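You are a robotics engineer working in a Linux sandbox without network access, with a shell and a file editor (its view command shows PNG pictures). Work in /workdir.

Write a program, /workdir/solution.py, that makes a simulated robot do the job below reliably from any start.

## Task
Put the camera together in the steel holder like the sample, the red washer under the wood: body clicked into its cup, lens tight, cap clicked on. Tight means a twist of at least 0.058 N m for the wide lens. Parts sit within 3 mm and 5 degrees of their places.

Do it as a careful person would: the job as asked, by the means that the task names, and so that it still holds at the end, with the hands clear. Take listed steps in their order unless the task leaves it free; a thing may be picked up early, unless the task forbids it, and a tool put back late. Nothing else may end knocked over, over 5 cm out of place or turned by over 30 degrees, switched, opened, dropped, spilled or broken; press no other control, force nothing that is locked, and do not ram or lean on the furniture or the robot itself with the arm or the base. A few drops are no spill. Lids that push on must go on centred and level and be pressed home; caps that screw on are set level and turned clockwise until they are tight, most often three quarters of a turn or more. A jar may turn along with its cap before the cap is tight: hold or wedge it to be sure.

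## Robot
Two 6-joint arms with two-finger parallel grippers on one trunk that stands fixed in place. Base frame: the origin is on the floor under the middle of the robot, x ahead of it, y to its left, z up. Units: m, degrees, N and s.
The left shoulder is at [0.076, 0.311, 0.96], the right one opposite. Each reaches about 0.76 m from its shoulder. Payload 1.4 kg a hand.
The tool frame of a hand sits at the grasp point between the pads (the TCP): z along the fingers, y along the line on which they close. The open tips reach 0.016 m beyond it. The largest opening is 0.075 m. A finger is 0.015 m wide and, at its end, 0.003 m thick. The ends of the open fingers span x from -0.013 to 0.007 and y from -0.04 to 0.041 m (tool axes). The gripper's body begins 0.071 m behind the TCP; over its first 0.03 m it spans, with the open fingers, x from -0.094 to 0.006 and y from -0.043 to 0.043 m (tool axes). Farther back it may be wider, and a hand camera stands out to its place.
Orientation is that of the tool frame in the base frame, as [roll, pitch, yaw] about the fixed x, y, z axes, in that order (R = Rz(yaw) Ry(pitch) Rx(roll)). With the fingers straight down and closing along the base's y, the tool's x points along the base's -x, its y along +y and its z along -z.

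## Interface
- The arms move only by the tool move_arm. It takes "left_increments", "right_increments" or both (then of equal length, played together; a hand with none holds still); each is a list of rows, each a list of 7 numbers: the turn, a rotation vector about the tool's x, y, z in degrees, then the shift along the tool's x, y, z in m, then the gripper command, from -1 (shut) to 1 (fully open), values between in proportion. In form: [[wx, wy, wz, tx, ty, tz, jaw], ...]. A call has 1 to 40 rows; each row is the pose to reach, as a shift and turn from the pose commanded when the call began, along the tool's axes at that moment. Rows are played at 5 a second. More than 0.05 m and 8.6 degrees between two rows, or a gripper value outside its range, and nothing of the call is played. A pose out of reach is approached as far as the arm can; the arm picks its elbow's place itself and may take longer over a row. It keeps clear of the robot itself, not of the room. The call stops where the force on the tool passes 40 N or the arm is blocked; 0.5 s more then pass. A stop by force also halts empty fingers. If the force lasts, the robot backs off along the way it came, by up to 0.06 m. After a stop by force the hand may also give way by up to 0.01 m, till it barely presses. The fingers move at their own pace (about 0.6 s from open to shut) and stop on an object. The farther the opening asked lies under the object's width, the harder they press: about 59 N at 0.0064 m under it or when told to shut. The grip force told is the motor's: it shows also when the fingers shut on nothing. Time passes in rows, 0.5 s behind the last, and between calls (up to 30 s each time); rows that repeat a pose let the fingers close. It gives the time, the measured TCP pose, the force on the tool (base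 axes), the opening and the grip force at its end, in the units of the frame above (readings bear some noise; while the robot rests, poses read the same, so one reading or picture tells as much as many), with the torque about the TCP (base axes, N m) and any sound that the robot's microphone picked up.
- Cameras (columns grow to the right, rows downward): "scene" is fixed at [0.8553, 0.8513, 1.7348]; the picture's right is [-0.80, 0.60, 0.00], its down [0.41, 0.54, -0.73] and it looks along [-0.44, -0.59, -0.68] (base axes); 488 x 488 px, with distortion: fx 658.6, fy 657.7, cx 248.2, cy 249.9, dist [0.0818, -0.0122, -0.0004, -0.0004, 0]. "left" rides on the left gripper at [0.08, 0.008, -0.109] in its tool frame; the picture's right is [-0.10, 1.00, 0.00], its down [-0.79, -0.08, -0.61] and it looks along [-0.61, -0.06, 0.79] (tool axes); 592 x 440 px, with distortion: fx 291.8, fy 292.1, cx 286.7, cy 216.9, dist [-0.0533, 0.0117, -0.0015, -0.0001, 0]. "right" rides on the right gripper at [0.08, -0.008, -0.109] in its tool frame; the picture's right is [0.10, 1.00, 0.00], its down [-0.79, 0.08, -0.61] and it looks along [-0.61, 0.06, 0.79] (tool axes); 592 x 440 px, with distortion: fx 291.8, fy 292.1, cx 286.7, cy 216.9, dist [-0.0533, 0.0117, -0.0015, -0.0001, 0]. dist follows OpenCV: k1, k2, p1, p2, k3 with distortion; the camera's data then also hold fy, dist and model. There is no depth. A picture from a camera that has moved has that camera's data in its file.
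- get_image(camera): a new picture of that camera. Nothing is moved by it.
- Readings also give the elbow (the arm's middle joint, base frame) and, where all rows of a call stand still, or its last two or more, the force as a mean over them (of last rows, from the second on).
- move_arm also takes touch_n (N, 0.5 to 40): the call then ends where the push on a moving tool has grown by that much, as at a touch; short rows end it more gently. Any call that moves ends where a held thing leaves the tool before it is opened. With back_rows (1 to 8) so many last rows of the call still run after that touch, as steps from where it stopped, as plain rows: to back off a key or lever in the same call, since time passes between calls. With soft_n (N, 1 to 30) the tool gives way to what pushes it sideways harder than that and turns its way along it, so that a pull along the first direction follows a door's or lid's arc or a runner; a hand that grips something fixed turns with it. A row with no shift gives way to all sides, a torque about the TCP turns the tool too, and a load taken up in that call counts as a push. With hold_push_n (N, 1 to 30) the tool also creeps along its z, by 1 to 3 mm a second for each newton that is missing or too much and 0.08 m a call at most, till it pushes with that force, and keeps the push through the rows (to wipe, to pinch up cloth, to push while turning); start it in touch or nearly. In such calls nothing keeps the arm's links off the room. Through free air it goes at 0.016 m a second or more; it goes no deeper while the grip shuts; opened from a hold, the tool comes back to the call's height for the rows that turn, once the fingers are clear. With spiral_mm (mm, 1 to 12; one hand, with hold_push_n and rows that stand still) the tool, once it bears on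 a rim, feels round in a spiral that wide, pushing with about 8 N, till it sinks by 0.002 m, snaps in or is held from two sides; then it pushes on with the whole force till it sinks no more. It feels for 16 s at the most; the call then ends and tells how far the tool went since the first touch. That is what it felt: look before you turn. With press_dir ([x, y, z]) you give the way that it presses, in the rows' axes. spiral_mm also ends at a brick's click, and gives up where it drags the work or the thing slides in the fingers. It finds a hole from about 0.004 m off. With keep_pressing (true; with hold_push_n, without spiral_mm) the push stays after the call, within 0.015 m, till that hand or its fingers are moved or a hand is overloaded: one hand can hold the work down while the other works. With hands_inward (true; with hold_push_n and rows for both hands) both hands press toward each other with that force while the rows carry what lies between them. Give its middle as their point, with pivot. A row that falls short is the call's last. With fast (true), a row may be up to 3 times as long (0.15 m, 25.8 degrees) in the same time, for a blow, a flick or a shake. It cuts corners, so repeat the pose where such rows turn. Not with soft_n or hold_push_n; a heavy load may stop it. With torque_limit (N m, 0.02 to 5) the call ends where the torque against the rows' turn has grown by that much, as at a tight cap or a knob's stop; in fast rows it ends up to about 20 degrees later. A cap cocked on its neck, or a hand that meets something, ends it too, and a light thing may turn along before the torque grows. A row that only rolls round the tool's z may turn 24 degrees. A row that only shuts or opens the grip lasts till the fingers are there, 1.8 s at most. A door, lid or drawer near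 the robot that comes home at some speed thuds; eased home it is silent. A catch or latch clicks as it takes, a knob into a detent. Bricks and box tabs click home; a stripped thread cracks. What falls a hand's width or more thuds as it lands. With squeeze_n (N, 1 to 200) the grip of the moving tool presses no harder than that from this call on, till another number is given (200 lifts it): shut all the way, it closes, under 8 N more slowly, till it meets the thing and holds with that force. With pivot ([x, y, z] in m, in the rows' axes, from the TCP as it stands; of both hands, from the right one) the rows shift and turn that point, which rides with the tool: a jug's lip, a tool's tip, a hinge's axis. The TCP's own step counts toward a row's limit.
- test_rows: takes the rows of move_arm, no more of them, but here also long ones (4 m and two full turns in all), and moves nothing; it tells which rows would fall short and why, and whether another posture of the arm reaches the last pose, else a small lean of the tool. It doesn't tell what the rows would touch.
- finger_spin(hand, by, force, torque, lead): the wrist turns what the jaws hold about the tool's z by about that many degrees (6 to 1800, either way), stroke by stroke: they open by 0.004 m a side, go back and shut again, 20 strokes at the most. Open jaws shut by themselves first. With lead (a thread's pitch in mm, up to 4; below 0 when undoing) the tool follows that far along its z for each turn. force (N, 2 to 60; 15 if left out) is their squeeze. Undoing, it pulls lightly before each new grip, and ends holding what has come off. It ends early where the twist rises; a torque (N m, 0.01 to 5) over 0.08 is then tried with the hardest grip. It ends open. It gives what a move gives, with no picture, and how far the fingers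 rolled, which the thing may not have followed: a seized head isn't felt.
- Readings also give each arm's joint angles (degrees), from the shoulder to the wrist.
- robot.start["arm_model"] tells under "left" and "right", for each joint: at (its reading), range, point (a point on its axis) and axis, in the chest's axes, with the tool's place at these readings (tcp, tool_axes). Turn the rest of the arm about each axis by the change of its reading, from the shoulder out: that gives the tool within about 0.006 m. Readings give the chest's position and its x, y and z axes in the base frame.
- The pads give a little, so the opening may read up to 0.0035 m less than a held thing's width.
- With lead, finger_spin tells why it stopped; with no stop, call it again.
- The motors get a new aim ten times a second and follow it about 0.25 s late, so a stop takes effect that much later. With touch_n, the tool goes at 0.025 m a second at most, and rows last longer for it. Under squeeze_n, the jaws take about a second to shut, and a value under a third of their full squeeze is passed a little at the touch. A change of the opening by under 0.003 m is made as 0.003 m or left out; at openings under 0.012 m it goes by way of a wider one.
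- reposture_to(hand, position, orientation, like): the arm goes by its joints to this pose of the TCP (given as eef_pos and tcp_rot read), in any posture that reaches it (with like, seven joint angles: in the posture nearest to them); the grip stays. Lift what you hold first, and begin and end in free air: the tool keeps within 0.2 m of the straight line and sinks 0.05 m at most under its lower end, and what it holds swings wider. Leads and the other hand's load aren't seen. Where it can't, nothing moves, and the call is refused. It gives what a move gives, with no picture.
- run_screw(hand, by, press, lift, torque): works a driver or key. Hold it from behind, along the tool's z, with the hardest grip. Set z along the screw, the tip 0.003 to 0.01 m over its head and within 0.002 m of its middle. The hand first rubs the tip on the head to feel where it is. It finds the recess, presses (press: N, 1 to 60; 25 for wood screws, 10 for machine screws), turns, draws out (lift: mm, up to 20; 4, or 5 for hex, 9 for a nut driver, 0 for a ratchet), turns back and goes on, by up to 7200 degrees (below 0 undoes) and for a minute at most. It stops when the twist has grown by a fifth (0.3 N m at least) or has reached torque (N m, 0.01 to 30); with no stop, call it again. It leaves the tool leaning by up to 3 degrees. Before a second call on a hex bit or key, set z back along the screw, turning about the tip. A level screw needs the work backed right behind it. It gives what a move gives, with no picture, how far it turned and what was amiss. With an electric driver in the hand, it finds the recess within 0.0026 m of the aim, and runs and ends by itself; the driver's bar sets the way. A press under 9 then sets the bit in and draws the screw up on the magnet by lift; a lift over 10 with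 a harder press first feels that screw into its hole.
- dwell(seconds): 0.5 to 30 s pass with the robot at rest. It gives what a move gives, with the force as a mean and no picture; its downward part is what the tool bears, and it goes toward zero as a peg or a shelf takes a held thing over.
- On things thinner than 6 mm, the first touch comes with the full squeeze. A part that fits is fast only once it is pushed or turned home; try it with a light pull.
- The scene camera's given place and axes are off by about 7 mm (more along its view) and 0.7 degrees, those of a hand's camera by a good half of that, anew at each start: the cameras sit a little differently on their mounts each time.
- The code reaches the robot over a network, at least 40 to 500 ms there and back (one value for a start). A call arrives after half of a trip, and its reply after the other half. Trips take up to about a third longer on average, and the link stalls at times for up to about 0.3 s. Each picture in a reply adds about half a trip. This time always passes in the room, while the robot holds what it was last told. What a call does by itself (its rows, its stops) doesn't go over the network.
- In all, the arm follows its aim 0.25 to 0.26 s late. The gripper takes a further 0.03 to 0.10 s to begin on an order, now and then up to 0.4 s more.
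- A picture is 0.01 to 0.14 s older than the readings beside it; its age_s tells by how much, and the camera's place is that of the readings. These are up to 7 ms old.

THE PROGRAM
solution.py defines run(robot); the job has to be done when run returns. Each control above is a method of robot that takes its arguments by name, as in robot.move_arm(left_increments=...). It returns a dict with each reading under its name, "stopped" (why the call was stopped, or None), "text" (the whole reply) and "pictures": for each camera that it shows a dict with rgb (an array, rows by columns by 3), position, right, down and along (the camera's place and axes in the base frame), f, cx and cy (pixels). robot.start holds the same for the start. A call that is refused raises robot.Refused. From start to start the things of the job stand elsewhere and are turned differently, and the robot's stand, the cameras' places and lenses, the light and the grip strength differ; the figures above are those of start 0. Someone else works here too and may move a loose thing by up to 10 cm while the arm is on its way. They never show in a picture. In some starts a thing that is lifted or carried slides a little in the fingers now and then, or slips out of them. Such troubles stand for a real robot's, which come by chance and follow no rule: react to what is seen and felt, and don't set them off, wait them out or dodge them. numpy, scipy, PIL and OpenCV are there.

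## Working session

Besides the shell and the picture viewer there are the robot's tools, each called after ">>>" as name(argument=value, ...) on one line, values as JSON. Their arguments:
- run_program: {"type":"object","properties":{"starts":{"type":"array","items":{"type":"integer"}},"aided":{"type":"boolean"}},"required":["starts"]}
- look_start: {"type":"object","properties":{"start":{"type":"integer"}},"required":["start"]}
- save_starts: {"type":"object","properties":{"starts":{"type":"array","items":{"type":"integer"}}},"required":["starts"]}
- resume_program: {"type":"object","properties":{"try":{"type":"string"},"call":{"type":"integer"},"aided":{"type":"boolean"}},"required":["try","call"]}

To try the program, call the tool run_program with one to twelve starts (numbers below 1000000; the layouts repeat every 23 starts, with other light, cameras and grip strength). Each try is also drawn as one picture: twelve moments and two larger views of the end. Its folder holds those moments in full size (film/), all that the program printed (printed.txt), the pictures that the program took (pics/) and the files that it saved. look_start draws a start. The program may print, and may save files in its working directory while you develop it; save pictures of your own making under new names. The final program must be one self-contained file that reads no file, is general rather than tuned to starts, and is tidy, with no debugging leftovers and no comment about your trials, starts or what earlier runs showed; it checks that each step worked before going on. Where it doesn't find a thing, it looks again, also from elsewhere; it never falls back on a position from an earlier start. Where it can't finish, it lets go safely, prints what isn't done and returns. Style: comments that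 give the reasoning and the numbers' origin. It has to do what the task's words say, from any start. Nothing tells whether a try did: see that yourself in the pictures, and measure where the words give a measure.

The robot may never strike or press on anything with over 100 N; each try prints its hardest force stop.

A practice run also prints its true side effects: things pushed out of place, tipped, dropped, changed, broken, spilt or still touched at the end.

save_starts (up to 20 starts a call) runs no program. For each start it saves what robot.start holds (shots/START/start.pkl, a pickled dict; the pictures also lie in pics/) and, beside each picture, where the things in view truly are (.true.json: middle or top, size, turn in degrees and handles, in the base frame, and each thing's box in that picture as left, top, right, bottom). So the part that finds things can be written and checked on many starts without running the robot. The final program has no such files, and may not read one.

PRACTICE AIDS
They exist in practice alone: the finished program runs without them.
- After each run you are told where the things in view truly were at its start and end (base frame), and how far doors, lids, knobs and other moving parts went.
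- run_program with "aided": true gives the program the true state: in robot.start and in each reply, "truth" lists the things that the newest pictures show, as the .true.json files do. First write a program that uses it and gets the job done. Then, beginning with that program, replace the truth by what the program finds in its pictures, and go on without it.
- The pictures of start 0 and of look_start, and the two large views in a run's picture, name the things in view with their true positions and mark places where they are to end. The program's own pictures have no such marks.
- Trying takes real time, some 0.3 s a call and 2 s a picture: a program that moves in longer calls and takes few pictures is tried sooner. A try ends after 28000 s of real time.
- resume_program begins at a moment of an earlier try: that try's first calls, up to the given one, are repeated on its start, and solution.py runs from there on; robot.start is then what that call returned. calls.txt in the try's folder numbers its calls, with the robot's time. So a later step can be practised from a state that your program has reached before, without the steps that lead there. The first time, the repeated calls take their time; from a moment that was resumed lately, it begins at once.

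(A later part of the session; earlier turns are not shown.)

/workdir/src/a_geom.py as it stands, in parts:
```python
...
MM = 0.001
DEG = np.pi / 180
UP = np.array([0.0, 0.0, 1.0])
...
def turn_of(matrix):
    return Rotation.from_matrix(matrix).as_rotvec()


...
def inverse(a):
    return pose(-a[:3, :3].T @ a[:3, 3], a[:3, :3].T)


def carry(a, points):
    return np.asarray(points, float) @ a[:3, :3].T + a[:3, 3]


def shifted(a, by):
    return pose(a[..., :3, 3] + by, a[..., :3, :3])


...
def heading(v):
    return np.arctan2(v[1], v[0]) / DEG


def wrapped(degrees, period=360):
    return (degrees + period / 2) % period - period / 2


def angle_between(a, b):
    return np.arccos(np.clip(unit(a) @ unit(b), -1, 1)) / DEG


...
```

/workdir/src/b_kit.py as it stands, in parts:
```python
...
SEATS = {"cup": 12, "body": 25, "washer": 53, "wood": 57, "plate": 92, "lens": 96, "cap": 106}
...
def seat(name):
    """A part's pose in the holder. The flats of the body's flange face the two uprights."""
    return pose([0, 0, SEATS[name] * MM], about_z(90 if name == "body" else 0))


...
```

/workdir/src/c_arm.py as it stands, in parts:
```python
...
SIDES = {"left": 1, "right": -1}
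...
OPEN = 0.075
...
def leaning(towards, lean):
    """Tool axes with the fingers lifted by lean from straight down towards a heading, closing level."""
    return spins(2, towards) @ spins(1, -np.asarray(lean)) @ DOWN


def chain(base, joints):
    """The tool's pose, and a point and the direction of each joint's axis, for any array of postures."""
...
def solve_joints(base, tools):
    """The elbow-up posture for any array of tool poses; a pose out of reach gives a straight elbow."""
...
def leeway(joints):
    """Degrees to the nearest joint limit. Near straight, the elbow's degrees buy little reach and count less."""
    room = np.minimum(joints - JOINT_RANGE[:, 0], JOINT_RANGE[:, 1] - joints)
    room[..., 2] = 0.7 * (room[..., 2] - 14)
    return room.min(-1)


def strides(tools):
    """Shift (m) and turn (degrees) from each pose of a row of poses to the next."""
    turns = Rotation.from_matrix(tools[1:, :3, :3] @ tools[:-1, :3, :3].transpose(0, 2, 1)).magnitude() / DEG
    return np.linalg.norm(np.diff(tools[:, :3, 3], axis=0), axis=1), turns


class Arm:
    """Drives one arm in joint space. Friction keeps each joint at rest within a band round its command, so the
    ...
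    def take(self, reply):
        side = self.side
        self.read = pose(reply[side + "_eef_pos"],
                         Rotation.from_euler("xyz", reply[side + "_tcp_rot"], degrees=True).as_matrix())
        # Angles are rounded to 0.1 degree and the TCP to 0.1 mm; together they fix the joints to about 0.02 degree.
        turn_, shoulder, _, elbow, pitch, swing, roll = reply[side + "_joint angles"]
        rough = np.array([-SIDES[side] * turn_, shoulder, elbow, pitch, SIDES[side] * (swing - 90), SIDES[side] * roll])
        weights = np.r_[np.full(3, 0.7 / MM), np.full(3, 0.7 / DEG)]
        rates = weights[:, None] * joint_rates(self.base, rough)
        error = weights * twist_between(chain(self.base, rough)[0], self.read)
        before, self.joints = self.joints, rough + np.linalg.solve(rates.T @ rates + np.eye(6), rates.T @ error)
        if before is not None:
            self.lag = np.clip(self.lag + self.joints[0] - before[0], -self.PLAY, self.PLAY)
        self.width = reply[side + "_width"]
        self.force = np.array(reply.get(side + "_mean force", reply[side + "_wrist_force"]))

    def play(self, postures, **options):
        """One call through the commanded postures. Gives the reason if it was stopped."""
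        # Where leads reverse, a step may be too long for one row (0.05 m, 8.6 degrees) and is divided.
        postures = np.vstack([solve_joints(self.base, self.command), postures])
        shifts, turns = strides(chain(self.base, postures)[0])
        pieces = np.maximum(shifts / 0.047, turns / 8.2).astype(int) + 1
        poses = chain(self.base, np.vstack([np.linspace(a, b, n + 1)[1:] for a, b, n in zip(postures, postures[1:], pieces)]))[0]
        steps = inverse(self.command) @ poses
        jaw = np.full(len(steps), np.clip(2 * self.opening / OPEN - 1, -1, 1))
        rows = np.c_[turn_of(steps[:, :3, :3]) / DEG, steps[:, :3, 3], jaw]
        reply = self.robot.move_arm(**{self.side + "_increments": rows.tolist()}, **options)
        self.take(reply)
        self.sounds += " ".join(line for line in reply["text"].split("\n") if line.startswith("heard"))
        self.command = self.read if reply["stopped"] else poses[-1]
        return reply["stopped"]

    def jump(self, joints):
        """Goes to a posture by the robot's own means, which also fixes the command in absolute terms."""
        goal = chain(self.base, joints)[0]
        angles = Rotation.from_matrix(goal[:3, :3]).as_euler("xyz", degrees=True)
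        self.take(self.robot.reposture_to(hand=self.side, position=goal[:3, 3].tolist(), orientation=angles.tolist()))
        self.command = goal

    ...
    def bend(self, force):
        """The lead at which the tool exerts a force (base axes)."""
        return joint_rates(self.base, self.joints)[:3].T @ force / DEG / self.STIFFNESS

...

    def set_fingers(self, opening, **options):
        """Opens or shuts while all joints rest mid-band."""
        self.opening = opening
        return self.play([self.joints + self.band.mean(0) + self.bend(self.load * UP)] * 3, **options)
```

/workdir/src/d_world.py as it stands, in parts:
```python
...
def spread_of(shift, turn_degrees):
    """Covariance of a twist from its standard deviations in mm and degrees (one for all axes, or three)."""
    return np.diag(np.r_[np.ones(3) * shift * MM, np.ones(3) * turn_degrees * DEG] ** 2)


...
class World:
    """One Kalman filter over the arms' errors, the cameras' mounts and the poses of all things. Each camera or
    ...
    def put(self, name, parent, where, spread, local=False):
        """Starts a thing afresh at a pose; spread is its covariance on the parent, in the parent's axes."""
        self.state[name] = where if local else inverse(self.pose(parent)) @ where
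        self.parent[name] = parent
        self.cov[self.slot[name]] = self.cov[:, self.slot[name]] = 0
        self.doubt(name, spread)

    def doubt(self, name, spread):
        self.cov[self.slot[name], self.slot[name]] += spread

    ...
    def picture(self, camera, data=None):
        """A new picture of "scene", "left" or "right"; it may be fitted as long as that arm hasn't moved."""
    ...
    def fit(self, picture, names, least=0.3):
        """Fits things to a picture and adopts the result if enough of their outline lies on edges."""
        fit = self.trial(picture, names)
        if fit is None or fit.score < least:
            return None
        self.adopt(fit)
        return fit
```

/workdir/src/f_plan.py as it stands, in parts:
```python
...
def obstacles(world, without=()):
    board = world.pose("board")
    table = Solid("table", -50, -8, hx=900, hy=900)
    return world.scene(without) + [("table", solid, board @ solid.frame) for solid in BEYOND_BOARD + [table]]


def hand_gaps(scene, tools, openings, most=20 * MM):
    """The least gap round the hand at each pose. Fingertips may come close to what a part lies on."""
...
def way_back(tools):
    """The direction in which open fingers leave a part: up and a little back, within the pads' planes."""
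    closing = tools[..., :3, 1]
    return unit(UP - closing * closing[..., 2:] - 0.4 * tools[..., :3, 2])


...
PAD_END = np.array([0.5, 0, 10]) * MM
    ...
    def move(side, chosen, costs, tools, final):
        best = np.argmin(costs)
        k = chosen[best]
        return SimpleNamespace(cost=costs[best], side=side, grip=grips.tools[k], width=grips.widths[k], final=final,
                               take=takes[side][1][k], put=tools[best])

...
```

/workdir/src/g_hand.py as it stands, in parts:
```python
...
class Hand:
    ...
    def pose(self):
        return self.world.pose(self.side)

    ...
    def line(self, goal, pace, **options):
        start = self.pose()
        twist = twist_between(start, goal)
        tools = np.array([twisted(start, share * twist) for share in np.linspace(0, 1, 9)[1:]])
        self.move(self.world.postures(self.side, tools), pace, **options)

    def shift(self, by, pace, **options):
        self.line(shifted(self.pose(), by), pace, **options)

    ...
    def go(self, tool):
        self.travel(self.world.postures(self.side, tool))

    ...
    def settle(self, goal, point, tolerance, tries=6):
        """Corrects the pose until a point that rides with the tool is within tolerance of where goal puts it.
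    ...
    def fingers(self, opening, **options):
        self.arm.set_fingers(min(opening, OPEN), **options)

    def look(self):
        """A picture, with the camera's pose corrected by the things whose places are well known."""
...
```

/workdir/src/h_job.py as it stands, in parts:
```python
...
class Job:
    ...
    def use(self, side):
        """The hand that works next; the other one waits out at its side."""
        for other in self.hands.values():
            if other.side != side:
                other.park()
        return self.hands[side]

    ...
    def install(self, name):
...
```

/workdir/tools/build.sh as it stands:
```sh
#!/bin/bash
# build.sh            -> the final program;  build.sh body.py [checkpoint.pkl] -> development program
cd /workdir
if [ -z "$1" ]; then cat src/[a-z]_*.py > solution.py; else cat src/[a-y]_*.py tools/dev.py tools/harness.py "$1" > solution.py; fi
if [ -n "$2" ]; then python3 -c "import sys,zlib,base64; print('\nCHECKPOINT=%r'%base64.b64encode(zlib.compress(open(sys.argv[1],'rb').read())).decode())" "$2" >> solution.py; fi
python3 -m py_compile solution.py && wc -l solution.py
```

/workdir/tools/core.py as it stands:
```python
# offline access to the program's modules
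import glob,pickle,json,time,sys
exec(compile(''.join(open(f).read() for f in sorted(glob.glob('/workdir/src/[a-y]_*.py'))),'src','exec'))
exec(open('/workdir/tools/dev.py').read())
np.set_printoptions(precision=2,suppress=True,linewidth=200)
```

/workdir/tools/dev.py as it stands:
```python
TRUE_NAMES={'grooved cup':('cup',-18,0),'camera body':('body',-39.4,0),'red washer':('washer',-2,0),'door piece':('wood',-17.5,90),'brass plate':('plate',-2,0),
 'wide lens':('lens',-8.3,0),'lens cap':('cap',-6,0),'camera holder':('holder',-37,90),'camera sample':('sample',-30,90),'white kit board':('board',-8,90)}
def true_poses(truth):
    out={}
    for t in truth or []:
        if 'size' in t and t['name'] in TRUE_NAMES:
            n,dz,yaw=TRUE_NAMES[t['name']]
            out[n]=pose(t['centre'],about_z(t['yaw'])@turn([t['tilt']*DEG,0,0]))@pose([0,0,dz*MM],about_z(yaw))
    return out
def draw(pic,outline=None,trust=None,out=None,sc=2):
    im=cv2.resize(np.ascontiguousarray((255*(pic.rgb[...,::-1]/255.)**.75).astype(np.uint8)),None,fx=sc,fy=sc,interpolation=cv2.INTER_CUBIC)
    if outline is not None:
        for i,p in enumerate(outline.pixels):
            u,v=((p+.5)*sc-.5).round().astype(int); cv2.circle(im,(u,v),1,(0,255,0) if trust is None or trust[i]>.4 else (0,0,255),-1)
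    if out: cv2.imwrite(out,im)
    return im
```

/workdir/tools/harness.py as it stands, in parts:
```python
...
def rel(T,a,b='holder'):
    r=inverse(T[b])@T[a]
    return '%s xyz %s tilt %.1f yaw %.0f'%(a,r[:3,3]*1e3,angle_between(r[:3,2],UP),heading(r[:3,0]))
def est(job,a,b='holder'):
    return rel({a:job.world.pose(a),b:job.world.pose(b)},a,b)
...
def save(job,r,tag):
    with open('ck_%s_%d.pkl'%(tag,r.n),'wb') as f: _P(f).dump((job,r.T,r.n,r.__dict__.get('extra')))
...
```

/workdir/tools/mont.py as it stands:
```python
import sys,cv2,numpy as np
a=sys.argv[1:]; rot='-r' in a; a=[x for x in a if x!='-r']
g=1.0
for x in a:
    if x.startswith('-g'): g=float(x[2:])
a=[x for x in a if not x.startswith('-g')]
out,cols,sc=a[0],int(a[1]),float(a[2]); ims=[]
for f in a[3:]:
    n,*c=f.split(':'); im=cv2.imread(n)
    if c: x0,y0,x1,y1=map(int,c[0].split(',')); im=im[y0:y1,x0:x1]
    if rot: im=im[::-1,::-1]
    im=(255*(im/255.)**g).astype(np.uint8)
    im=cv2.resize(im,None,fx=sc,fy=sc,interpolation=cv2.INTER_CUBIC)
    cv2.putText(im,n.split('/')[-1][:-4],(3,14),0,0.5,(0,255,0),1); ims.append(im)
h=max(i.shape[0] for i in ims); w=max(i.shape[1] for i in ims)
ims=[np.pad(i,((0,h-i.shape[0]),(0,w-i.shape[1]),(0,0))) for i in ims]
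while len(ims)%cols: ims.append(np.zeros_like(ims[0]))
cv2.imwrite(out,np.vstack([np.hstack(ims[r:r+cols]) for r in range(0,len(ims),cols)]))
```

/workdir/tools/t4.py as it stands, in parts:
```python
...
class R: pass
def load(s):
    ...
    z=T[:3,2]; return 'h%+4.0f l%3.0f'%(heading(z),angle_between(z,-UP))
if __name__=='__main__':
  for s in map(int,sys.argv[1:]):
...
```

>>> resume_program(try="019_start3", call=89, aided=true)

```text
start 3: the program ran to its end; ended at 502 s after 96 calls; force stops 0; side effects: dc lens is still touched; picture: runs/020_start3/film.png
truly, at the start (base frame, m): grooved cup middle [0.383, -0.033, 0.776], turned 8.0 degrees; red washer middle [0.44, 0.215, 0.767], turned -90.0 degrees; door piece middle [0.433, -0.14, 0.775], turned -90.0 degrees; brass plate middle [0.535, 0.22, 0.767], turned -90.0 degrees; camera body middle [0.526, 0.296, 0.772], turned -119.0 degrees; wide lens middle [0.379, 0.154, 0.766], turned 98.0 degrees; lens cap middle [0.466, 0.03, 0.764], turned -160.0 degrees; camera sample middle [0.543, -0.18, 0.788], turned -90.0 degrees; white kit board middle [0.495, 0.01, 0.766], turned -90.0 degrees; camera holder middle [0.555, 0.01, 0.795], turned -90.0 degrees
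truly, at the end (base frame, m): grooved cup middle [0.555, 0.011, 0.788], turned 110.0 degrees; red washer middle [0.555, 0.011, 0.813], turned 143.0 degrees; door piece middle [0.555, 0.011, 0.833], turned -90.0 degrees; brass plate middle [0.555, 0.01, 0.852], turned -51.0 degrees; camera body middle [0.555, 0.011, 0.823], turned 90.0 degrees; wide lens middle [0.379, 0.154, 0.767], turned 98.0 degrees; lens cap middle [0.466, 0.03, 0.764], turned -160.0 degrees; white kit board middle [0.495, 0.01, 0.766], turned -90.0 degrees; camera holder middle [0.555, 0.01, 0.795], turned -90.0 degrees; camera sample middle [0.543, -0.18, 0.788], turned -90.0 degrees; left mouse button middle [0.637, 0.419, 0.763], turned to -0.0 degrees (shut 0.0, open 2.0); computer mouse middle [0.662, 0.4, 0.762], turned 120.0 degrees; camera antenna middle [0.788, 0.15, 0.817], turned to 1.3 degrees (shut 0.0, open 90.0); usb cable middle [0.787, 0.083, 0.755]; rear cover middle [0.801, 0.158, 0.768], turned -152.0 degrees; door camera middle [0.801, 0.158, 0.792], turned -152.0 degrees
truly, parts that move: camera antenna turns from 0 (shut) to 90 (open) degrees: 1.3 at the start, 1.3 to 1.3 on the way, 1.3 at the end; focus ring turns from 0 (shut) to 120 (open) degrees: 60 at the start, 60 to 60 on the way, 60 at the end; right arrow key slides from 0 (shut) to 2 (open) mm: -0 at the start, -0 to -0 on the way, -0 at the end; left mouse button turns from 0 (shut) to 2 (open) degrees: -0 at the start, -0 to -0 on the way, -0 at the end
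washer left True 1.5
  took washer: width 37.2
  align washer at 107: left 0.35
  align washer at 107: left 0.35
  align washer at 107: left 0.33
114 washer xyz [ 0.  1. 53.] tilt 0.0 yaw 143 | washer xyz [ 0.7  0.1 52.8] tilt 0.6 yaw 0
wood left True 2.0
  took wood: width 49.8
  align wood at 107: left 2.05
  align wood at 107: left 0.38
  align wood at 107: left 0.35
147 wood xyz [ 0.   1.  57.5] tilt 0.0 yaw 0 | wood xyz [-0.2 -0.5 56.9] tilt 0.4 yaw -0
plate left True 2.2
  took plate: width 44.7
  align plate at 107: left 1.01
  align plate at 107: left 0.35
  align plate at 107: left 0.47
177 plate xyz [ 0.  0. 92.] tilt 0.0 yaw -51 | plate xyz [ 0.   0.  91.8] tilt 0.6 yaw 0
lens left True 2.0
  took lens: width 31.7
Traceback (most recent call last):
  File "solution.py", line 1389, in body
    job.install(n)
    ~~~~~~~~~~~^^^
  File "solution.py", line 1310, in install
    hand = self.take(name, move)
  File "solution.py", line 1246, in take
    raise Lost(f"the fingers didn't close on the {name}")
<run_path>.Lost: the fingers didn't close on the lens
```

```bash
cd /workdir; ls runs/020_start3/pics/*png | tail -8; ls runs/020_start3; python3 tools/mont.py /tmp/m.png 3 2 -r -g0.7 $(for f in $(ls runs/020_start3/pics/*left.png | tail -3); do echo $f:160,120,400,330; done)
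```

```text
runs/020_start3/pics/208_left.png
runs/020_start3/pics/211_left.png
runs/020_start3/pics/213_left.png
runs/020_start3/pics/217_left.png
runs/020_start3/pics/218_scene.png
runs/020_start3/pics/220_left.png
runs/020_start3/pics/222_left.png
runs/020_start3/pics/224_left.png
calls.txt
ck_plate_177.pkl
ck_washer_114.pkl
ck_wood_147.pkl
film
film.png
log.pkl
pics
printed.txt
solution.py
```

View /tmp/m.png

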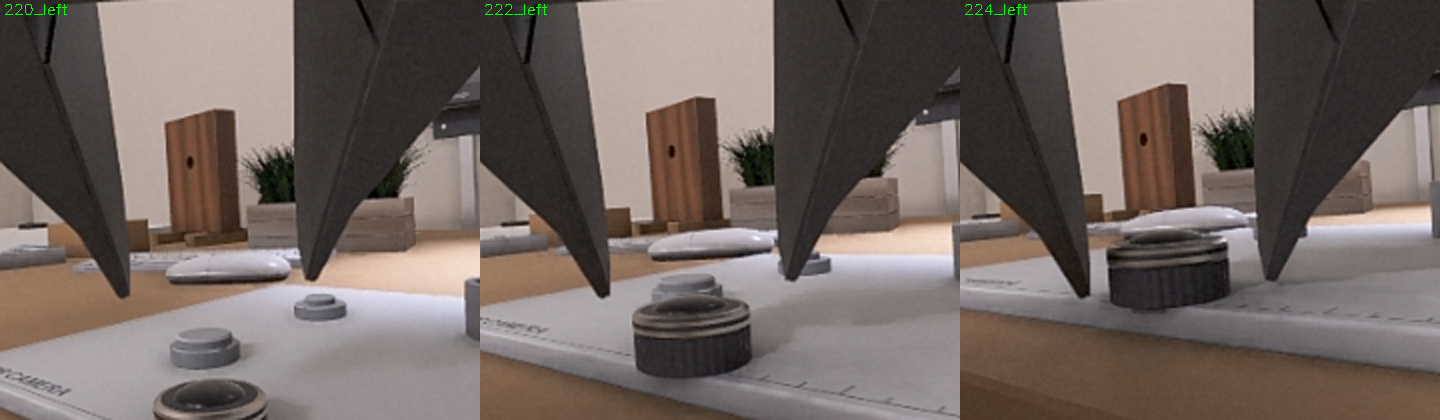

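```bash
cd /workdir; cat > /tmp/a.py <<'E'
exec(open('tools/core.py').read())
L=pickle.load(open('runs/020_start3/log.pkl','rb'))
for i,(n,k,o,c) in list(enumerate(L))[-9:]:
    print(i+90,n,o['left_eef_pos'],o['left_tcp_rot'],o['left_width'],o['left_gripper_force'],o.get('left_mean force',o['left_wrist_force']),[ (t['centre'],t['tilt']) for t in o.get('truth') or [] if t['name']=='wide lens'])
E
python3 /tmp/a.py; ls runs/020_start3/film; python3 tools/mont.py /tmp/m.png 2 4 -g0.7 runs/020_start3/film/$(ls runs/020_start3/film | tail -1):200,250,360,400;  python3 tools/mont.py /tmp/m2.png 1 6 -r -g0.6 runs/020_start3/pics/224_left.png:240,160,370,230
```

```text
00_231s.png
01_246s.png
02_270s.png
03_286s.png
04_319s.png
05_337s.png
06_375s.png
07_398s.png
08_428s.png
09_452s.png
10_479s.png
11_502s.pngTraceback (most recent call last):
  File "/tmp/a.py", line 4, in <module>
    print(i+90,n,o['left_eef_pos'],o['left_tcp_rot'],o['left_width'],o['left_gripper_force'],o.get('left_mean force',o['left_wrist_force']),[ (t['centre'],t['tilt']) for t in o.get('truth') or [] if t['name']=='wide lens'])
                 ~^^^^^^^^^^^^^^^^
KeyError: 'left_eef_pos'
```

View /tmp/m2.png

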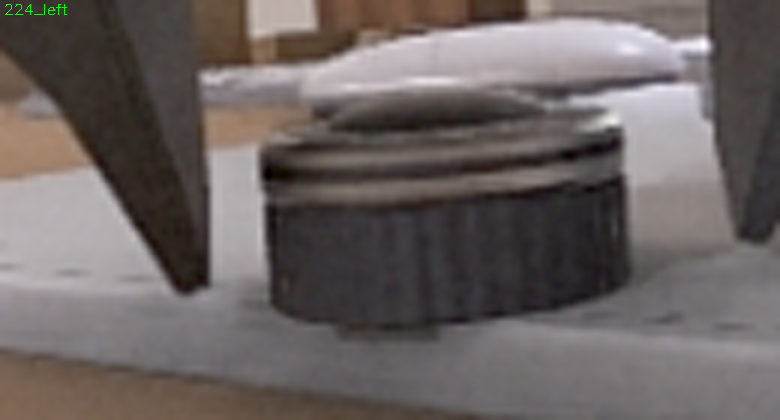

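```bash
cd /workdir; cat > /tmp/a.py <<'E'
exec(open('tools/core.py').read())
L=pickle.load(open('runs/020_start3/log.pkl','rb'))
for i,(n,k,o,c) in list(enumerate(L))[-9:]:
    print(i+90,n,[o.get('left_'+x) for x in ('eef_pos','tcp_rot','width','gripper_force','mean force')],[ (t['centre'],t['tilt']) for t in o.get('truth') or [] if t['name']=='wide lens'])
for i,(n,k,o,c) in list(enumerate(L)):
    if 'squeeze_n' in k: print(k['squeeze_n'],[ (x[2].get('time_s'),x[2].get('left_width'),x[2].get('left_gripper_force')) for x in L[i-1:i+4] if 'left_width' in x[2]])
E
python3 /tmp/a.py
```

```text
177 get_image [None, None, None, None, None] [([0.379, 0.154, 0.766], 0)]
178 move_arm [[0.3668, 0.1358, 0.8168], [180.0, 48.9, -136.0], 0.0435, 0.0, None] [([0.379, 0.154, 0.766], 0)]
179 get_image [None, None, None, None, None] [([0.379, 0.154, 0.766], 0)]
180 move_arm [[0.3691, 0.1401, 0.7923], [178.7, 49.4, -136.6], 0.0435, 0.1, None] [([0.379, 0.154, 0.766], 0)]
181 get_image [None, None, None, None, None] [([0.379, 0.154, 0.766], 0)]
182 move_arm [[0.3717, 0.143, 0.7753], [178.2, 49.0, -137.8], 0.0435, 0.1, None] [([0.379, 0.154, 0.766], 0)]
183 get_image [None, None, None, None, None] [([0.379, 0.154, 0.766], 0)]
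184 move_arm [[0.3704, 0.145, 0.7751], [177.3, 49.0, -138.4], 0.0435, 0.0, None] [([0.379, 0.154, 0.766], 0)]
185 move_arm [[0.3697, 0.1439, 0.7748], [177.4, 49.0, -138.5], 0.0317, 0.1, [-0.12, -0.06, -1.29]] [([0.379, 0.154, 0.766], 0)]
10 [(273.9, 0.0519, 0.0), (275.6, 0.0372, 15.2), (279.3, 0.0367, 13.1), (286.4, 0.0367, 13.4)]
50 [(336.7, 0.0498, 45.3), (340.4, 0.0498, 45.1), (347.2, 0.0498, 45.7)]
20 [(426.4, 0.0598, 0.0), (428.1, 0.0447, 14.0), (431.8, 0.0443, 16.3), (438.4, 0.0443, 16.7)]
20 [(500.2, 0.0435, 0.0), (501.8, 0.0317, 0.1)]
```

```bash
cd /workdir; python3 - <<'E'
s=open('src/c_arm.py').read()
a=s.index('    def play(self'); b=s.index('    def jump(self')
s=s[:a]+'''    def send(self, poses, **options):
        """One call through the commanded poses. Gives the reason if it was stopped."""
        steps = inverse(self.command) @ poses
        jaw = np.full(len(steps), np.clip(2 * self.opening / OPEN - 1, -1, 1))
        rows = np.c_[turn_of(steps[:, :3, :3]) / DEG, steps[:, :3, 3], jaw].round(7)
        reply = self.robot.move_arm(**{self.side + "_increments": rows.tolist()}, **options)
        self.take(reply)
        self.sounds += " ".join(line for line in reply["text"].split("\\n") if line.startswith("heard"))
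        self.command = self.read if reply["stopped"] else poses[-1]
        return reply["stopped"]

    def play(self, postures, **options):
        """Where leads reverse, a step may be too long for one row (0.05 m, 8.6 degrees) and is divided."""
        postures = np.vstack([solve_joints(self.base, self.command), postures])
        shifts, turns = strides(chain(self.base, postures)[0])
        pieces = np.maximum(shifts / 0.047, turns / 8.2).astype(int) + 1
        rows = [np.linspace(a, b, n + 1)[1:] for a, b, n in zip(postures, postures[1:], pieces)]
        return self.send(chain(self.base, np.vstack(rows))[0], **options)

'''+s[b:]
a=s.index('    def set_fingers')
s=s[:a]+'''    def set_fingers(self, opening, **options):
        """Opens or shuts, and waits until the fingers are there or press on something."""
        self.opening = opening
        for _ in range(3):
            self.send(np.array([self.command] * 2), **options)
            if abs(self.width - opening) < 2 * MM or (self.squeeze > 2 and opening < self.width):
                break
'''
s=s.replace('''        self.width = reply[side + "_width"]
''','''        self.width, self.squeeze = reply[side + "_width"], reply[side + "_gripper_force"]
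''')
open('src/c_arm.py','w').write(s)
s=open('src/f_plan.py').read()
s+='''

def plan_strokes(world):
    """The holder is too far away for a hand to point straight down on it, so the lens is turned by swinging the
    leaning hand round it. Gives the side and the tool's poses in the holder for the widest clockwise swing."""
    holder, scene = world.pose("holder"), obstacles(world, ["lens", "plate"])
    best = SimpleNamespace(worth=-np.inf)
    for side, lean in itertools.product(SIDES, range(20, 75, 5)):
        axes = leaning(np.arange(120, -121, -5), lean)
        tools = pose(carry(seat("lens"), [0, 0, 9 * MM]) - axes @ PAD_END, axes)
        fine = leeway(world.postures(side, holder @ tools)) > 5
        if fine.any():
            fine[fine] = hand_gaps(scene, holder @ tools[fine], 0.04) > 4 * MM
            run = max(np.split(np.arange(len(fine)), np.flatnonzero(~fine)), key=len)[1:]
            # Beyond 90 degrees a wider swing only brings the wrist nearer to its limits.
            cut = max(len(run) - 19, 0) // 2
            run = run[cut:len(run) - cut]
            worth = min(len(run), 19) - 0.1 * lean
            if worth > best.worth:
                best = SimpleNamespace(worth=worth, side=side, tools=tools[run], swing=5 * (len(run) - 1), lean=lean)
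    return best
'''
open('src/f_plan.py','w').write(s)
E
cat > /tmp/a.py <<'E'
exec(open('tools/t4.py').read().split("if __name__")[0])
for s in range(23):
    st,T=load(s); r=R(); r.start=st
    arms={a:Arm(r,a) for a in SIDES}; w=World(r,arms)
    for n in ('board','holder','sample'): w.put(n,None,T[n],spread_of(1,1))
    for n in list(SEATS)[:6]: w.put(n,'holder',seat(n),spread_of(1,1),True)
    p=plan_strokes(w); print(s,T['holder'][:2,3],p.side,p.swing,p.lean,round(heading(p.tools[0][:3,2])),end=' | ')
E
python3 /tmp/a.py
```

```text
0 [0.56 0.01] left 90 35 15 | 1 [ 0.6  -0.04] right 90 45 70 | 2 [0.56 0.01] left 90 35 15 | 3 [0.56 0.01] left 90 35 15 | 4 [ 0.66 -0.09] right 90 50 65 | 5 [0.66 0.06] left 90 55 25 | 6 [0.66 0.06] left 90 55 25 | 7 [ 0.56 -0.09] right 95 25 70 | 8 [ 0.51 -0.09] right 95 20 70 | 9 [0.66 0.11] left 95 50 30 | 10 [ 0.6  -0.04] right 90 45 70 | 11 [0.51 0.06] left 95 20 20 | 12 [ 0.6  -0.04] right 90 45 70 | 13 [0.51 0.01] left 95 20 15 | 14 [0.6  0.06] left 90 40 20 | 15 [0.51 0.06] left 95 20 20 | 16 [ 0.56 -0.09] right 95 25 70 | 17 [0.51 0.06] left 95 20 20 | 18 [0.56 0.01] left 90 35 15 | 19 [0.6  0.06] left 90 40 20 | 20 [0.6  0.06] left 90 40 20 | 21 [ 0.6  -0.04] right 90 45 70 | 22 [0.6  0.06] left 90 40 20 | 
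```

```bash
cd /workdir; cat > /tmp/body.py <<'E'

def stroke(job,r,h,p,sq,push=None):
    w=job.world
    tools=w.pose('holder')@p.tools
    h.look(); w.fit(w.picture(h.side),['lens'],.3)
    z=(inverse(w.pose('holder'))@w.pose('lens'))[:3,3]
    tools=shifted(w.pose('holder')@p.tools,UP*(z[2]-.096))
    h.settle(tools[0],carry(tools[0],PAD_END),.8e-3,3)
    h.fingers(0,squeeze_n=sq); g=h.arm.squeeze
    h.move(w.postures(h.side,tools[1:]),.02,free=False,push=push)
    tq=r.log[-1][2][h.side+'_wrist_torque'][2]; f=h.arm.force
    h.fingers(.04); tq2=r.log[-1][2][h.side+'_wrist_torque'][2]
    h.look()
    h.move(w.postures(h.side,tools[::-1][1:]),.03)
    print(sq,g,'tq',tq,tq2,f,rel(r.T,'lens'),'est z %.1f'%(z[2]*1e3),rel(r.T,'body')[-7:],h.arm.sounds)
def body(job,r):
    w=job.world
    for a in w.arms.values(): a.squeeze=0; a.sounds=''
    n='lens'
    job.install(n)
    r.get_image(camera='scene'); print(r.n,rel(r.T,n),'|',est(job,n)); save(job,r,n)
    p=plan_strokes(w); h=job.use(p.side); h.arm.opening=.04
    t0=w.pose('holder')@p.tools[0]
    h.go(shifted(t0,.03*way_back(t0))); h.look(); h.line(shifted(t0,.004*UP),h.SLOW*.6)
    for i in range(7): stroke(job,r,h,p,5)
    save(job,r,'strokes')
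E
tools/build.sh /tmp/body.py runs/020_start3/ck_plate_177.pkl
```

```text
1440 solution.py
```

>>> resume_program(try="020_start3", call=177, aided=true)

```text
start 3: the program ran to its end; ended at 810 s after 109 calls; force stops 0; side effects: none; picture: runs/021_start3/film.png
truly, at the start (base frame, m): grooved cup middle [0.383, -0.033, 0.776], turned 8.0 degrees; red washer middle [0.44, 0.215, 0.767], turned -90.0 degrees; door piece middle [0.433, -0.14, 0.775], turned -90.0 degrees; brass plate middle [0.535, 0.22, 0.767], turned -90.0 degrees; camera body middle [0.526, 0.296, 0.772], turned -119.0 degrees; wide lens middle [0.379, 0.154, 0.766], turned 98.0 degrees; lens cap middle [0.466, 0.03, 0.764], turned -160.0 degrees; camera sample middle [0.543, -0.18, 0.788], turned -90.0 degrees; white kit board middle [0.495, 0.01, 0.766], turned -90.0 degrees; camera holder middle [0.555, 0.01, 0.795], turned -90.0 degrees
truly, at the end (base frame, m): grooved cup middle [0.555, 0.01, 0.788], turned 106.0 degrees; door piece middle [0.555, 0.01, 0.833], turned -92.0 degrees; brass plate middle [0.555, 0.01, 0.852], turned -53.0 degrees; wide lens middle [0.555, 0.01, 0.863], turned 62.0 degrees; lens cap middle [0.466, 0.03, 0.764], turned -160.0 degrees; camera holder middle [0.555, 0.01, 0.795], turned -90.0 degrees; white kit board middle [0.495, 0.01, 0.766], turned -90.0 degrees; camera sample middle [0.543, -0.18, 0.788], turned -90.0 degrees; power bank middle [0.721, -0.356, 0.761], turned -20.0 degrees; caution sign middle [0.948, -0.194, 0.81], turned -136.0 degrees
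truly, parts that move: camera antenna turns from 0 (shut) to 90 (open) degrees: 1.3 at the start, 1.3 to 1.3 on the way, 1.3 at the end; focus ring turns from 0 (shut) to 120 (open) degrees: 60 at the start, 60 to 60 on the way, 60 at the end; right arrow key slides from 0 (shut) to 2 (open) mm: -0 at the start, -0 to -0 on the way, -0 at the end; right shift key slides from 0 (shut) to 2 (open) mm: -0 at the start, -0 to -0 on the way, -0 at the end; left mouse button turns from 0 (shut) to 2 (open) degrees: -0 at the start, -0 to -0 on the way, -0 at the end; down arrow key slides from 0 (shut) to 2 (open) mm: -0 at the start, -0 to -0 on the way, -0 at the end; up arrow key slides from 0 (shut) to 2 (open) mm: -0 at the start, -0 to -0 on the way, -0 at the end
lens left True 2.0
  took lens: width 29.2
  align lens at 109: left 0.70
  align lens at 109: left 0.41
  align lens at 109: left 0.46
210 lens xyz [ 0.   0.  98.7] tilt 0.0 yaw 1 | lens xyz [ 0.4  0.3 98.6] tilt 0.2 yaw 0
5 6.1 tq 0.02 -0.02 [ 7.  -1.7  1.3] lens xyz [ 0.   0.  98.7] tilt 0.0 yaw -93 est z 98.9  yaw 90 
5 6.3 tq 0.04 0.05 [0.6 0.  1. ] lens xyz [ 0.   0.  97.7] tilt 0.0 yaw 172 est z 98.9  yaw 90 
5 7.1 tq -0.05 0.04 [10.3 -3.8  3.5] lens xyz [ 0.   0.  97.7] tilt 0.0 yaw 78 est z 98.8  yaw 90 
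5 6.7 tq -0.03 -0.03 [-3.7  1.9  0.8] lens xyz [ 0.   1.  97.7] tilt 0.0 yaw -17 est z 98.7  yaw 90 
5 6.9 tq 0.02 0.05 [-0.9  1.4  1.2] lens xyz [ 0.   0.  97.7] tilt 0.0 yaw -111 est z 98.7  yaw 90 
5 6.5 tq 0.0 0.05 [ 9.1 -2.7  2.7] lens xyz [ 0.   0.  97.7] tilt 0.0 yaw 156 est z 98.6  yaw 90 
5 6.7 tq 0.07 0.0 [-4.1  1.3  0.7] lens xyz [ 0.   0.  96.7] tilt 0.0 yaw 62 est z 98.5  yaw 90
```

```bash
cd /workdir; ls runs/021_start3/*.pkl; python3 - <<'E'
s=open('/tmp/body.py').read()
s=s[:s.index('def body')]+'''def body(job,r):
    w=job.world
    p=plan_strokes(w); h=job.use(p.side)
    last=None; sq=5
    for i in range(14):
        stroke(job,r,h,p,sq); y=heading(r.T['lens'][:3,0])
        if last is not None and abs(wrapped(y-last))<30:
            if sq==5: save(job,r,'tight')
            sq={5:5.1,5.1:8,8:12,12:18,18:27,27:40,40:60,60:0}[sq]
            if not sq or h.arm.sounds: break
        last=y
'''
open('/tmp/body.py','w').write(s)
E
tools/build.sh /tmp/body.py runs/021_start3/ck_strokes_*.pkl
```

```text
runs/021_start3/ck_lens_210.pkl
runs/021_start3/ck_strokes_286.pkl
runs/021_start3/log.pkl
1440 solution.py
```

>>> resume_program(try="021_start3", call=286, aided=true)

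```text
start 3: the program ran to its end; ended at 1170 s after 112 calls; force stops 0; side effects: dc lens is still touched; picture: runs/022_start3/film.png
truly, at the start (base frame, m): grooved cup middle [0.383, -0.033, 0.776], turned 8.0 degrees; red washer middle [0.44, 0.215, 0.767], turned -90.0 degrees; door piece middle [0.433, -0.14, 0.775], turned -90.0 degrees; brass plate middle [0.535, 0.22, 0.767], turned -90.0 degrees; camera body middle [0.526, 0.296, 0.772], turned -119.0 degrees; wide lens middle [0.379, 0.154, 0.766], turned 98.0 degrees; lens cap middle [0.466, 0.03, 0.764], turned -160.0 degrees; camera sample middle [0.543, -0.18, 0.788], turned -90.0 degrees; white kit board middle [0.495, 0.01, 0.766], turned -90.0 degrees; camera holder middle [0.555, 0.01, 0.795], turned -90.0 degrees
truly, at the end (base frame, m): grooved cup middle [0.555, 0.013, 0.791], turned 105.0 degrees; door piece middle [0.555, 0.022, 0.834], turned -92.0 degrees; brass plate middle [0.555, 0.026, 0.853], turned -45.0 degrees; wide lens middle [0.555, 0.029, 0.863], turned -68.0 degrees; lens cap middle [0.466, 0.03, 0.764], turned -160.0 degrees; camera holder middle [0.555, 0.01, 0.795], turned -90.0 degrees; white kit board middle [0.495, 0.01, 0.766], turned -90.0 degrees; camera sample middle [0.543, -0.18, 0.788], turned -90.0 degrees; usb cable middle [0.787, 0.083, 0.755]; usb charger middle [0.83, 0.023, 0.782], turned -163.0 degrees; door camera middle [0.801, 0.158, 0.792], turned -152.0 degrees; rear cover middle [0.801, 0.158, 0.768], turned -152.0 degrees; computer mouse middle [0.662, 0.4, 0.762], turned 120.0 degrees; power bank middle [0.721, -0.356, 0.761], turned -20.0 degrees; right arrow key middle [0.764, 0.376, 0.759], slid to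 -0.0 (shut 0.0, open 0.002); down arrow key middle [0.752, 0.391, 0.759], slid to -0.0 (shut 0.0, open 0.002)
truly, parts that move: camera antenna turns from 0 (shut) to 90 (open) degrees: 1.3 at the start, 1.3 to 1.3 on the way, 1.3 at the end; focus ring turns from 0 (shut) to 120 (open) degrees: 60 at the start, 60 to 60 on the way, 60 at the end; right arrow key slides from 0 (shut) to 2 (open) mm: -0 at the start, -0 to -0 on the way, -0 at the end; down arrow key slides from 0 (shut) to 2 (open) mm: -0 at the start, -0 to -0 on the way, -0 at the end
5 7.0 tq 0.02 0.01 [-2.9 -0.1 -1.5] lens xyz [ 0.   0.  96.7] tilt 0.0 yaw -32 est z 98.4  yaw 86 
5 6.5 tq -0.02 0.01 [-6.1  2.6 -0.3] lens xyz [ 0.   0.  96.7] tilt 0.0 yaw -127 est z 98.2  yaw 87 
5 6.9 tq 0.04 0.03 [-7.2  4.  -0.1] lens xyz [ 0.  -1.  96.7] tilt 0.0 yaw 140 est z 98.1  yaw 87 
5 6.4 tq 0.03 0.02 [-8.1  2.1 -0.3] lens xyz [ 0.  -1.  96.7] tilt 0.0 yaw 49 est z 98.0  yaw 89 
5 6.9 tq 0.08 0.05 [-0.3  0.3  0. ] lens xyz [ 0.  -1.  95.7] tilt 0.0 yaw -17 est z 97.9  yaw 89 
5 8.8 tq 0.08 0.06 [ 2.7 -1.1  2.2] lens xyz [ 0.  -1.  95.7] tilt 0.0 yaw -24 est z 97.8  yaw 88 
5.1 9.1 tq 0.01 0.04 [-0.9  0.5 -0.2] lens xyz [ 0.  -1.  95.7] tilt 0.0 yaw -24 est z 97.7  yaw 89 
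8 10.6 tq 0.07 0.04 [-7.7  2.5  0.8] lens xyz [ 0.   0.  95.7] tilt 0.0 yaw -26 est z 97.6  yaw 89 
12 15.2 tq 0.1 0.06 [-2.1  1.   0.9] lens xyz [ 0.   0.  95.7] tilt 0.0 yaw -43 est z 97.5  yaw 89 
18 15.7 tq 0.12 0.06 [-2.4 -0.6  1.3] lens xyz [ 0.   0.  95.7] tilt 0.0 yaw -45 est z 97.5  yaw 89 
27 27.5 tq 0.21 0.02 [-6.9  2.  -0.7] lens xyz [ 0.  -1.  95.7] tilt 0.0 yaw -59 est z 97.4  yaw 89 
   !398 stopped in row 18 (left hand): the held thing left the tool; the commanded pose is now the measured one
Traceback (most recent call last):
  File "solution.py", line 1433, in body
    stroke(job,r,h,p,sq); y=heading(r.T['lens'][:3,0])
    ~~~~~~^^^^^^^^^^^^^^
  File "solution.py", line 1422, in stroke
    h.move(w.postures(h.side,tools[1:]),.02,free=False,push=push)
    ~~~~~~^^^^^^^^^^^^^^^^^^^^^^^^^^^^^^^^^^^^^^^^^^^^^^^^^^^^^^^
  File "solution.py", line 1146, in move
    raise Lost(stopped)
<run_path>.Lost: stopped in row 18 (left hand): the held thing left the tool; the commanded pose is now the measured one
```

```bash
cd /workdir
cat > /tmp/body.py <<'E'

def stroke(job,r,h,p,sq,lim,pace=.02):
    w=job.world
    w.doubt('lens',spread_of([.1,.1,.3],.1))
    h.look()
    z=(inverse(w.pose('holder'))@w.pose('lens'))[:3,3]
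    tools=shifted(w.pose('holder')@p.tools,UP*(z[2]-.096))
    h.settle(tools[0],carry(tools[0],PAD_END),.8e-3,3)
    h.fingers(0,squeeze_n=sq); g=h.arm.squeeze; st=None
    try: h.move(w.postures(h.side,tools[1:]),pace,free=False,torque_limit=lim)
    except Lost as e: st=str(e)
    tq=r.log[-1][2][h.side+'_wrist_torque'][2]; f=h.arm.force
    h.fingers(.04); tq2=r.log[-1][2][h.side+'_wrist_torque'][2]
    h.look()
    k=int(np.argmax((tools[:,:3,:3]*h.pose()[:3,:3]).sum((1,2))))
    h.move(w.postures(h.side,tools[k::-1]),.03)
    print(sq,lim,g,'k',k,'tq',tq,tq2,f,rel(r.T,'lens'),'est z %.1f'%(z[2]*1e3),rel(r.T,'body')[-7:],h.arm.sounds)
    return st
def body(job,r):
    w=job.world
    p=plan_strokes(w); h=job.use(p.side)
    for lim in (.04,.06,.06,.06): stroke(job,r,h,p,18,lim)
    save(job,r,'near')
    for lim in (.06,.06,.08,.1,.13,.16): stroke(job,r,h,p,20,lim,.008)
E
tools/build.sh /tmp/body.py runs/021_start3/ck_strokes_*.pkl
```

```text
1438 solution.py
```

>>> resume_program(try="021_start3", call=286, aided=true)

```text
start 3: the program ran to its end; ended at 1180 s after 95 calls; force stops 0; side effects: none; picture: runs/023_start3/film.png
truly, at the start (base frame, m): grooved cup middle [0.383, -0.033, 0.776], turned 8.0 degrees; red washer middle [0.44, 0.215, 0.767], turned -90.0 degrees; door piece middle [0.433, -0.14, 0.775], turned -90.0 degrees; brass plate middle [0.535, 0.22, 0.767], turned -90.0 degrees; camera body middle [0.526, 0.296, 0.772], turned -119.0 degrees; wide lens middle [0.379, 0.154, 0.766], turned 98.0 degrees; lens cap middle [0.466, 0.03, 0.764], turned -160.0 degrees; camera sample middle [0.543, -0.18, 0.788], turned -90.0 degrees; white kit board middle [0.495, 0.01, 0.766], turned -90.0 degrees;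 camera holder middle [0.555, 0.01, 0.795], turned -90.0 degrees
truly, at the end (base frame, m): grooved cup middle [0.555, 0.01, 0.788], turned 108.0 degrees; door piece middle [0.555, 0.01, 0.833], turned -89.0 degrees; brass plate middle [0.556, 0.01, 0.852], turned -27.0 degrees; wide lens middle [0.555, 0.01, 0.862], turned -60.0 degrees; lens cap middle [0.466, 0.03, 0.764], turned -160.0 degrees; camera holder middle [0.555, 0.01, 0.795], turned -90.0 degrees; white kit board middle [0.495, 0.01, 0.766], turned -90.0 degrees; camera sample middle [0.543, -0.18, 0.788], turned -90.0 degrees; power bank middle [0.721, -0.356, 0.761], turned -20.0 degrees; caution sign middle [0.948, -0.194, 0.81], turned -136.0 degrees
truly, parts that move: right arrow key slides from 0 (shut) to 2 (open) mm: -0 at the start, -0 to -0 on the way, -0 at the end; down arrow key slides from 0 (shut) to 2 (open) mm: -0 at the start, -0 to -0 on the way, -0 at the end; up arrow key slides from 0 (shut) to 2 (open) mm: -0 at the start, -0 to -0 on the way, -0 at the end; camera antenna turns from 0 (shut) to 90 (open) degrees: 1.3 at the start, 1.3 to 1.3 on the way, 1.3 at the end; focus ring turns from 0 (shut) to 120 (open) degrees: 60 at the start, 60 to 60 on the way, 60 at the end; left mouse button turns from 0 (shut) to 2 (open) degrees: -0 at the start, -0 to -0 on the way, -0 at the end
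18 0.04 15.5 k 19 tq 0.02 0.01 [-2.8  2.8  0.2] lens xyz [ 0.   1.  96.7] tilt 0.0 yaw -32 est z 97.8  yaw 90 
18 0.06 15.9 k 19 tq -0.01 0.03 [-1.3 -0.6 -0.2] lens xyz [ 0.   1.  96.7] tilt 0.0 yaw -126 est z 97.4  yaw 90 
18 0.06 15.8 k 19 tq 0.05 -0.02 [ 7.6 -2.6  2. ] lens xyz [ 0.   0.  96.7] tilt 0.0 yaw 142 est z 97.1  yaw 90 
18 0.06 16.1 k 19 tq 0.0 -0.01 [ 4.3 -1.8  2.4] lens xyz [ 0.   0.  96.7] tilt 0.0 yaw 49 est z 96.8  yaw 90 
   !332 stopped in row 24 (left hand): the torque grew by the amount asked; the commanded pose is now the measured one
20 0.06 16.0 k 14 tq 0.02 -0.02 [ 0.5 -0.2 -0.7] lens xyz [ 0.  -1.  95.7] tilt 0.0 yaw -16 est z 96.6  yaw 90 
20 0.06 16.8 k 19 tq 0.17 0.03 [-2.5  0.5  0.3] lens xyz [ 0.  -1.  95.7] tilt 0.0 yaw -56 est z 96.5  yaw 90 
   !349 stopped in row 11 (left hand): the torque grew by the amount asked; the commanded pose is now the measured one
20 0.08 16.3 k 1 tq 0.03 0.03 [-2.4  2.2 -0.8] lens xyz [ 0.   0.  95.7] tilt 0.0 yaw -60 est z 96.3  yaw 90 
   !357 stopped in row 11 (left hand): the torque grew by the amount asked; the commanded pose is now the measured one
20 0.1 16.6 k 1 tq 0.02 0.0 [-4.   2.9 -0.1] lens xyz [ 0.   0.  95.7] tilt 0.0 yaw -60 est z 96.4  yaw 90 
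   !366 stopped in row 9 (left hand): the torque grew by the amount asked; the commanded pose is now the measured one
20 0.13 16.3 k 1 tq 0.02 0.0 [-6.4  5.   0.4] lens xyz [ 0.   0.  95.7] tilt 0.0 yaw -60 est z 96.5  yaw 90 
20 0.16 16.3 k 19 tq 0.08 0.0 [-1.6 -0.6  0. ] lens xyz [ 0.   0.  95.7] tilt 0.0 yaw -60 est z 96.5  yaw 90
```

```bash
cd /workdir
ls runs/023_start3/*.pkl; python3 - <<'E'
s=open('/tmp/body.py').read()
s=s[:s.index('def body')]+'''def body(job,r):
    w=job.world
    p=plan_strokes(w); h=job.use(p.side)
    for lim in (.09,.09): stroke(job,r,h,p,15,lim,.012)
    h.shift(.04*way_back(h.pose()),h.SLOW)
    n='cap'; job.install(n)
    r.get_image(camera='scene'); print(r.n,rel(r.T,n),'|',est(job,n)); save(job,r,n)
    h=job.hands[[s for s in SIDES if not job.hands[s].parked][0]]; a=h.arm
    h.fingers(0,squeeze_n=20)
    R=h.pose()[:3,:3]; top=carry(w.pose('cap'),[0,0,.0116]); tip=np.array([.006,0,.0155])
    g=pose(top-R@tip,R); h.line(shifted(g,.008*UP),h.SLOW*.6); h.look()
    g=pose(carry(w.pose('cap'),[0,0,.0116])-R@tip,R); h.settle(shifted(g,.003*UP),top,.8e-3); h.shift(-.003*UP,h.CREEP,free=False)
    h.look(); q0=a.joints.copy(); p0=h.pose(); print(angle_between(R[:,2],-UP))
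    for F in (4,7,10,13,16,20,24):
        st=a.play([q0+a.band.mean(0)+a.bend(-UP*f) for f in [F/3,2*F/3,F,F,2*F/3,F/3,0,0]])
        r.get_image(camera='scene')
        print(F,st,'dz',(h.pose()[:3,3]-p0[:3,3])*1e3,'f',a.force,rel(r.T,n),r.T['holder'][:2,3]*1e3,a.sounds)
        if a.sounds: break
    h.shift(.04*way_back(h.pose()),h.SLOW); h.fingers(.05); h.look(); print(rel(r.T,n),'|',est(job,n),rel(r.T,'lens'))
'''
open('/tmp/body.py','w').write(s)
E
tools/build.sh /tmp/body.py runs/023_start3/ck_near*.pkl
```

```text
runs/023_start3/ck_near_324.pkl
runs/023_start3/log.pkl
1451 solution.py
```

>>> resume_program(try="023_start3", call=324, aided=true)

```text
start 3: the program ran to its end; ended at 1151 s after 62 calls; force stops 0; side effects: none; picture: runs/024_start3/film.png
truly, at the start (base frame, m): grooved cup middle [0.383, -0.033, 0.776], turned 8.0 degrees; red washer middle [0.44, 0.215, 0.767], turned -90.0 degrees; door piece middle [0.433, -0.14, 0.775], turned -90.0 degrees; brass plate middle [0.535, 0.22, 0.767], turned -90.0 degrees; camera body middle [0.526, 0.296, 0.772], turned -119.0 degrees; wide lens middle [0.379, 0.154, 0.766], turned 98.0 degrees; lens cap middle [0.466, 0.03, 0.764], turned -160.0 degrees; camera sample middle [0.543, -0.18, 0.788], turned -90.0 degrees; white kit board middle [0.495, 0.01, 0.766], turned -90.0 degrees; camera holder middle [0.555, 0.01, 0.795], turned -90.0 degrees
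truly, at the end (base frame, m): grooved cup middle [0.555, 0.009, 0.788], turned 106.0 degrees; door piece middle [0.555, 0.009, 0.833], turned -91.0 degrees; brass plate middle [0.556, 0.009, 0.852], turned -28.0 degrees; wide lens middle [0.555, 0.009, 0.862], turned -33.0 degrees; lens cap middle [0.555, 0.009, 0.87], turned -85.0 degrees; camera holder middle [0.555, 0.01, 0.795], turned -90.0 degrees; white kit board middle [0.495, 0.01, 0.766], turned -90.0 degrees; camera sample middle [0.543, -0.18, 0.788], turned -90.0 degrees; camera antenna middle [0.788, 0.15, 0.817], turned to 1.3 degrees (shut 0.0, open 90.0); usb cable middle [0.787, 0.083, 0.755]; twist tie middle [0.794, 0.088, 0.756]; fisheye lens middle [0.801, 0.158, 0.835], turned -90.0 degrees; focus ring middle [0.801, 0.158, 0.824], turned to 60.0 degrees (shut 0.0, open 120.0); usb charger middle [0.83, 0.023, 0.782], turned -163.0 degrees; door camera middle [0.801, 0.158, 0.792], turned -152.0 degrees; big usb plug middle [0.803, 0.117, 0.754], turned -19.0 degrees
truly, parts that move: right arrow key slides from 0 (shut) to 2 (open) mm: -0 at the start, -0 to -0 on the way, -0 at the end; down arrow key slides from 0 (shut) to 2 (open) mm: -0 at the start, -0 to -0 on the way, -0 at the end; up arrow key slides from 0 (shut) to 2 (open) mm: -0 at the start, -0 to -0 on the way, -0 at the end; camera antenna turns from 0 (shut) to 90 (open) degrees: 1.3 at the start, 1.3 to 1.3 on the way, 1.3 at the end; left arrow key slides from 0 (shut) to 2 (open) mm: -0 at the start, -0 to -0 on the way, -0 at the end; right control key slides from 0 (shut) to 2 (open) mm: -0 at the start, -0 to -0 on the way, -0 at the end; right alt key slides from 0 (shut) to 2 (open) mm: -0 at the start, -0 to -0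 on the way, -0 at the end; slash key slides from 0 (shut) to 2 (open) mm: -0 at the start, -0 to -0 on the way, -0 at the end
15 0.09 15.1 k 19 tq 0.11 0.04 [-0.5 -0.2 -0.3] lens xyz [ 0.  -1.  95.7] tilt 0.0 yaw -29 est z 96.6  yaw 90 
   !340 stopped in row 8 (left hand): the torque grew by the amount asked; the commanded pose is now the measured one
15 0.09 14.9 k 1 tq -0.02 -0.01 [-4.4  4.7 -3.5] lens xyz [ 0.  -1.  95.7] tilt 0.0 yaw -33 est z 96.4  yaw 90 
cap right True 5.2
  took cap: width 34.2
  align cap at 117: left 0.45
  align cap at 117: left 0.40
374 cap xyz [  0.  -1. 106.] tilt 0.0 yaw -85 | cap xyz [ -0.3  -0.1 106.6] tilt 0.3 yaw -0
   !380 heard: snap
49.42003970434869
4 None dz [ 0.5  0.2 -0.2] f [-3.6 -1.6 -1.2] cap xyz [  0.  -1. 106.] tilt 0.0 yaw -85 [555.  10.] heard: snap
cap xyz [  0.  -1. 106.] tilt 0.0 yaw -85 | cap xyz [ -0.4  -0.2 106.7] tilt 0.7 yaw 0 lens xyz [ 0.  -1.  95.7] tilt 0.0 yaw -33
```

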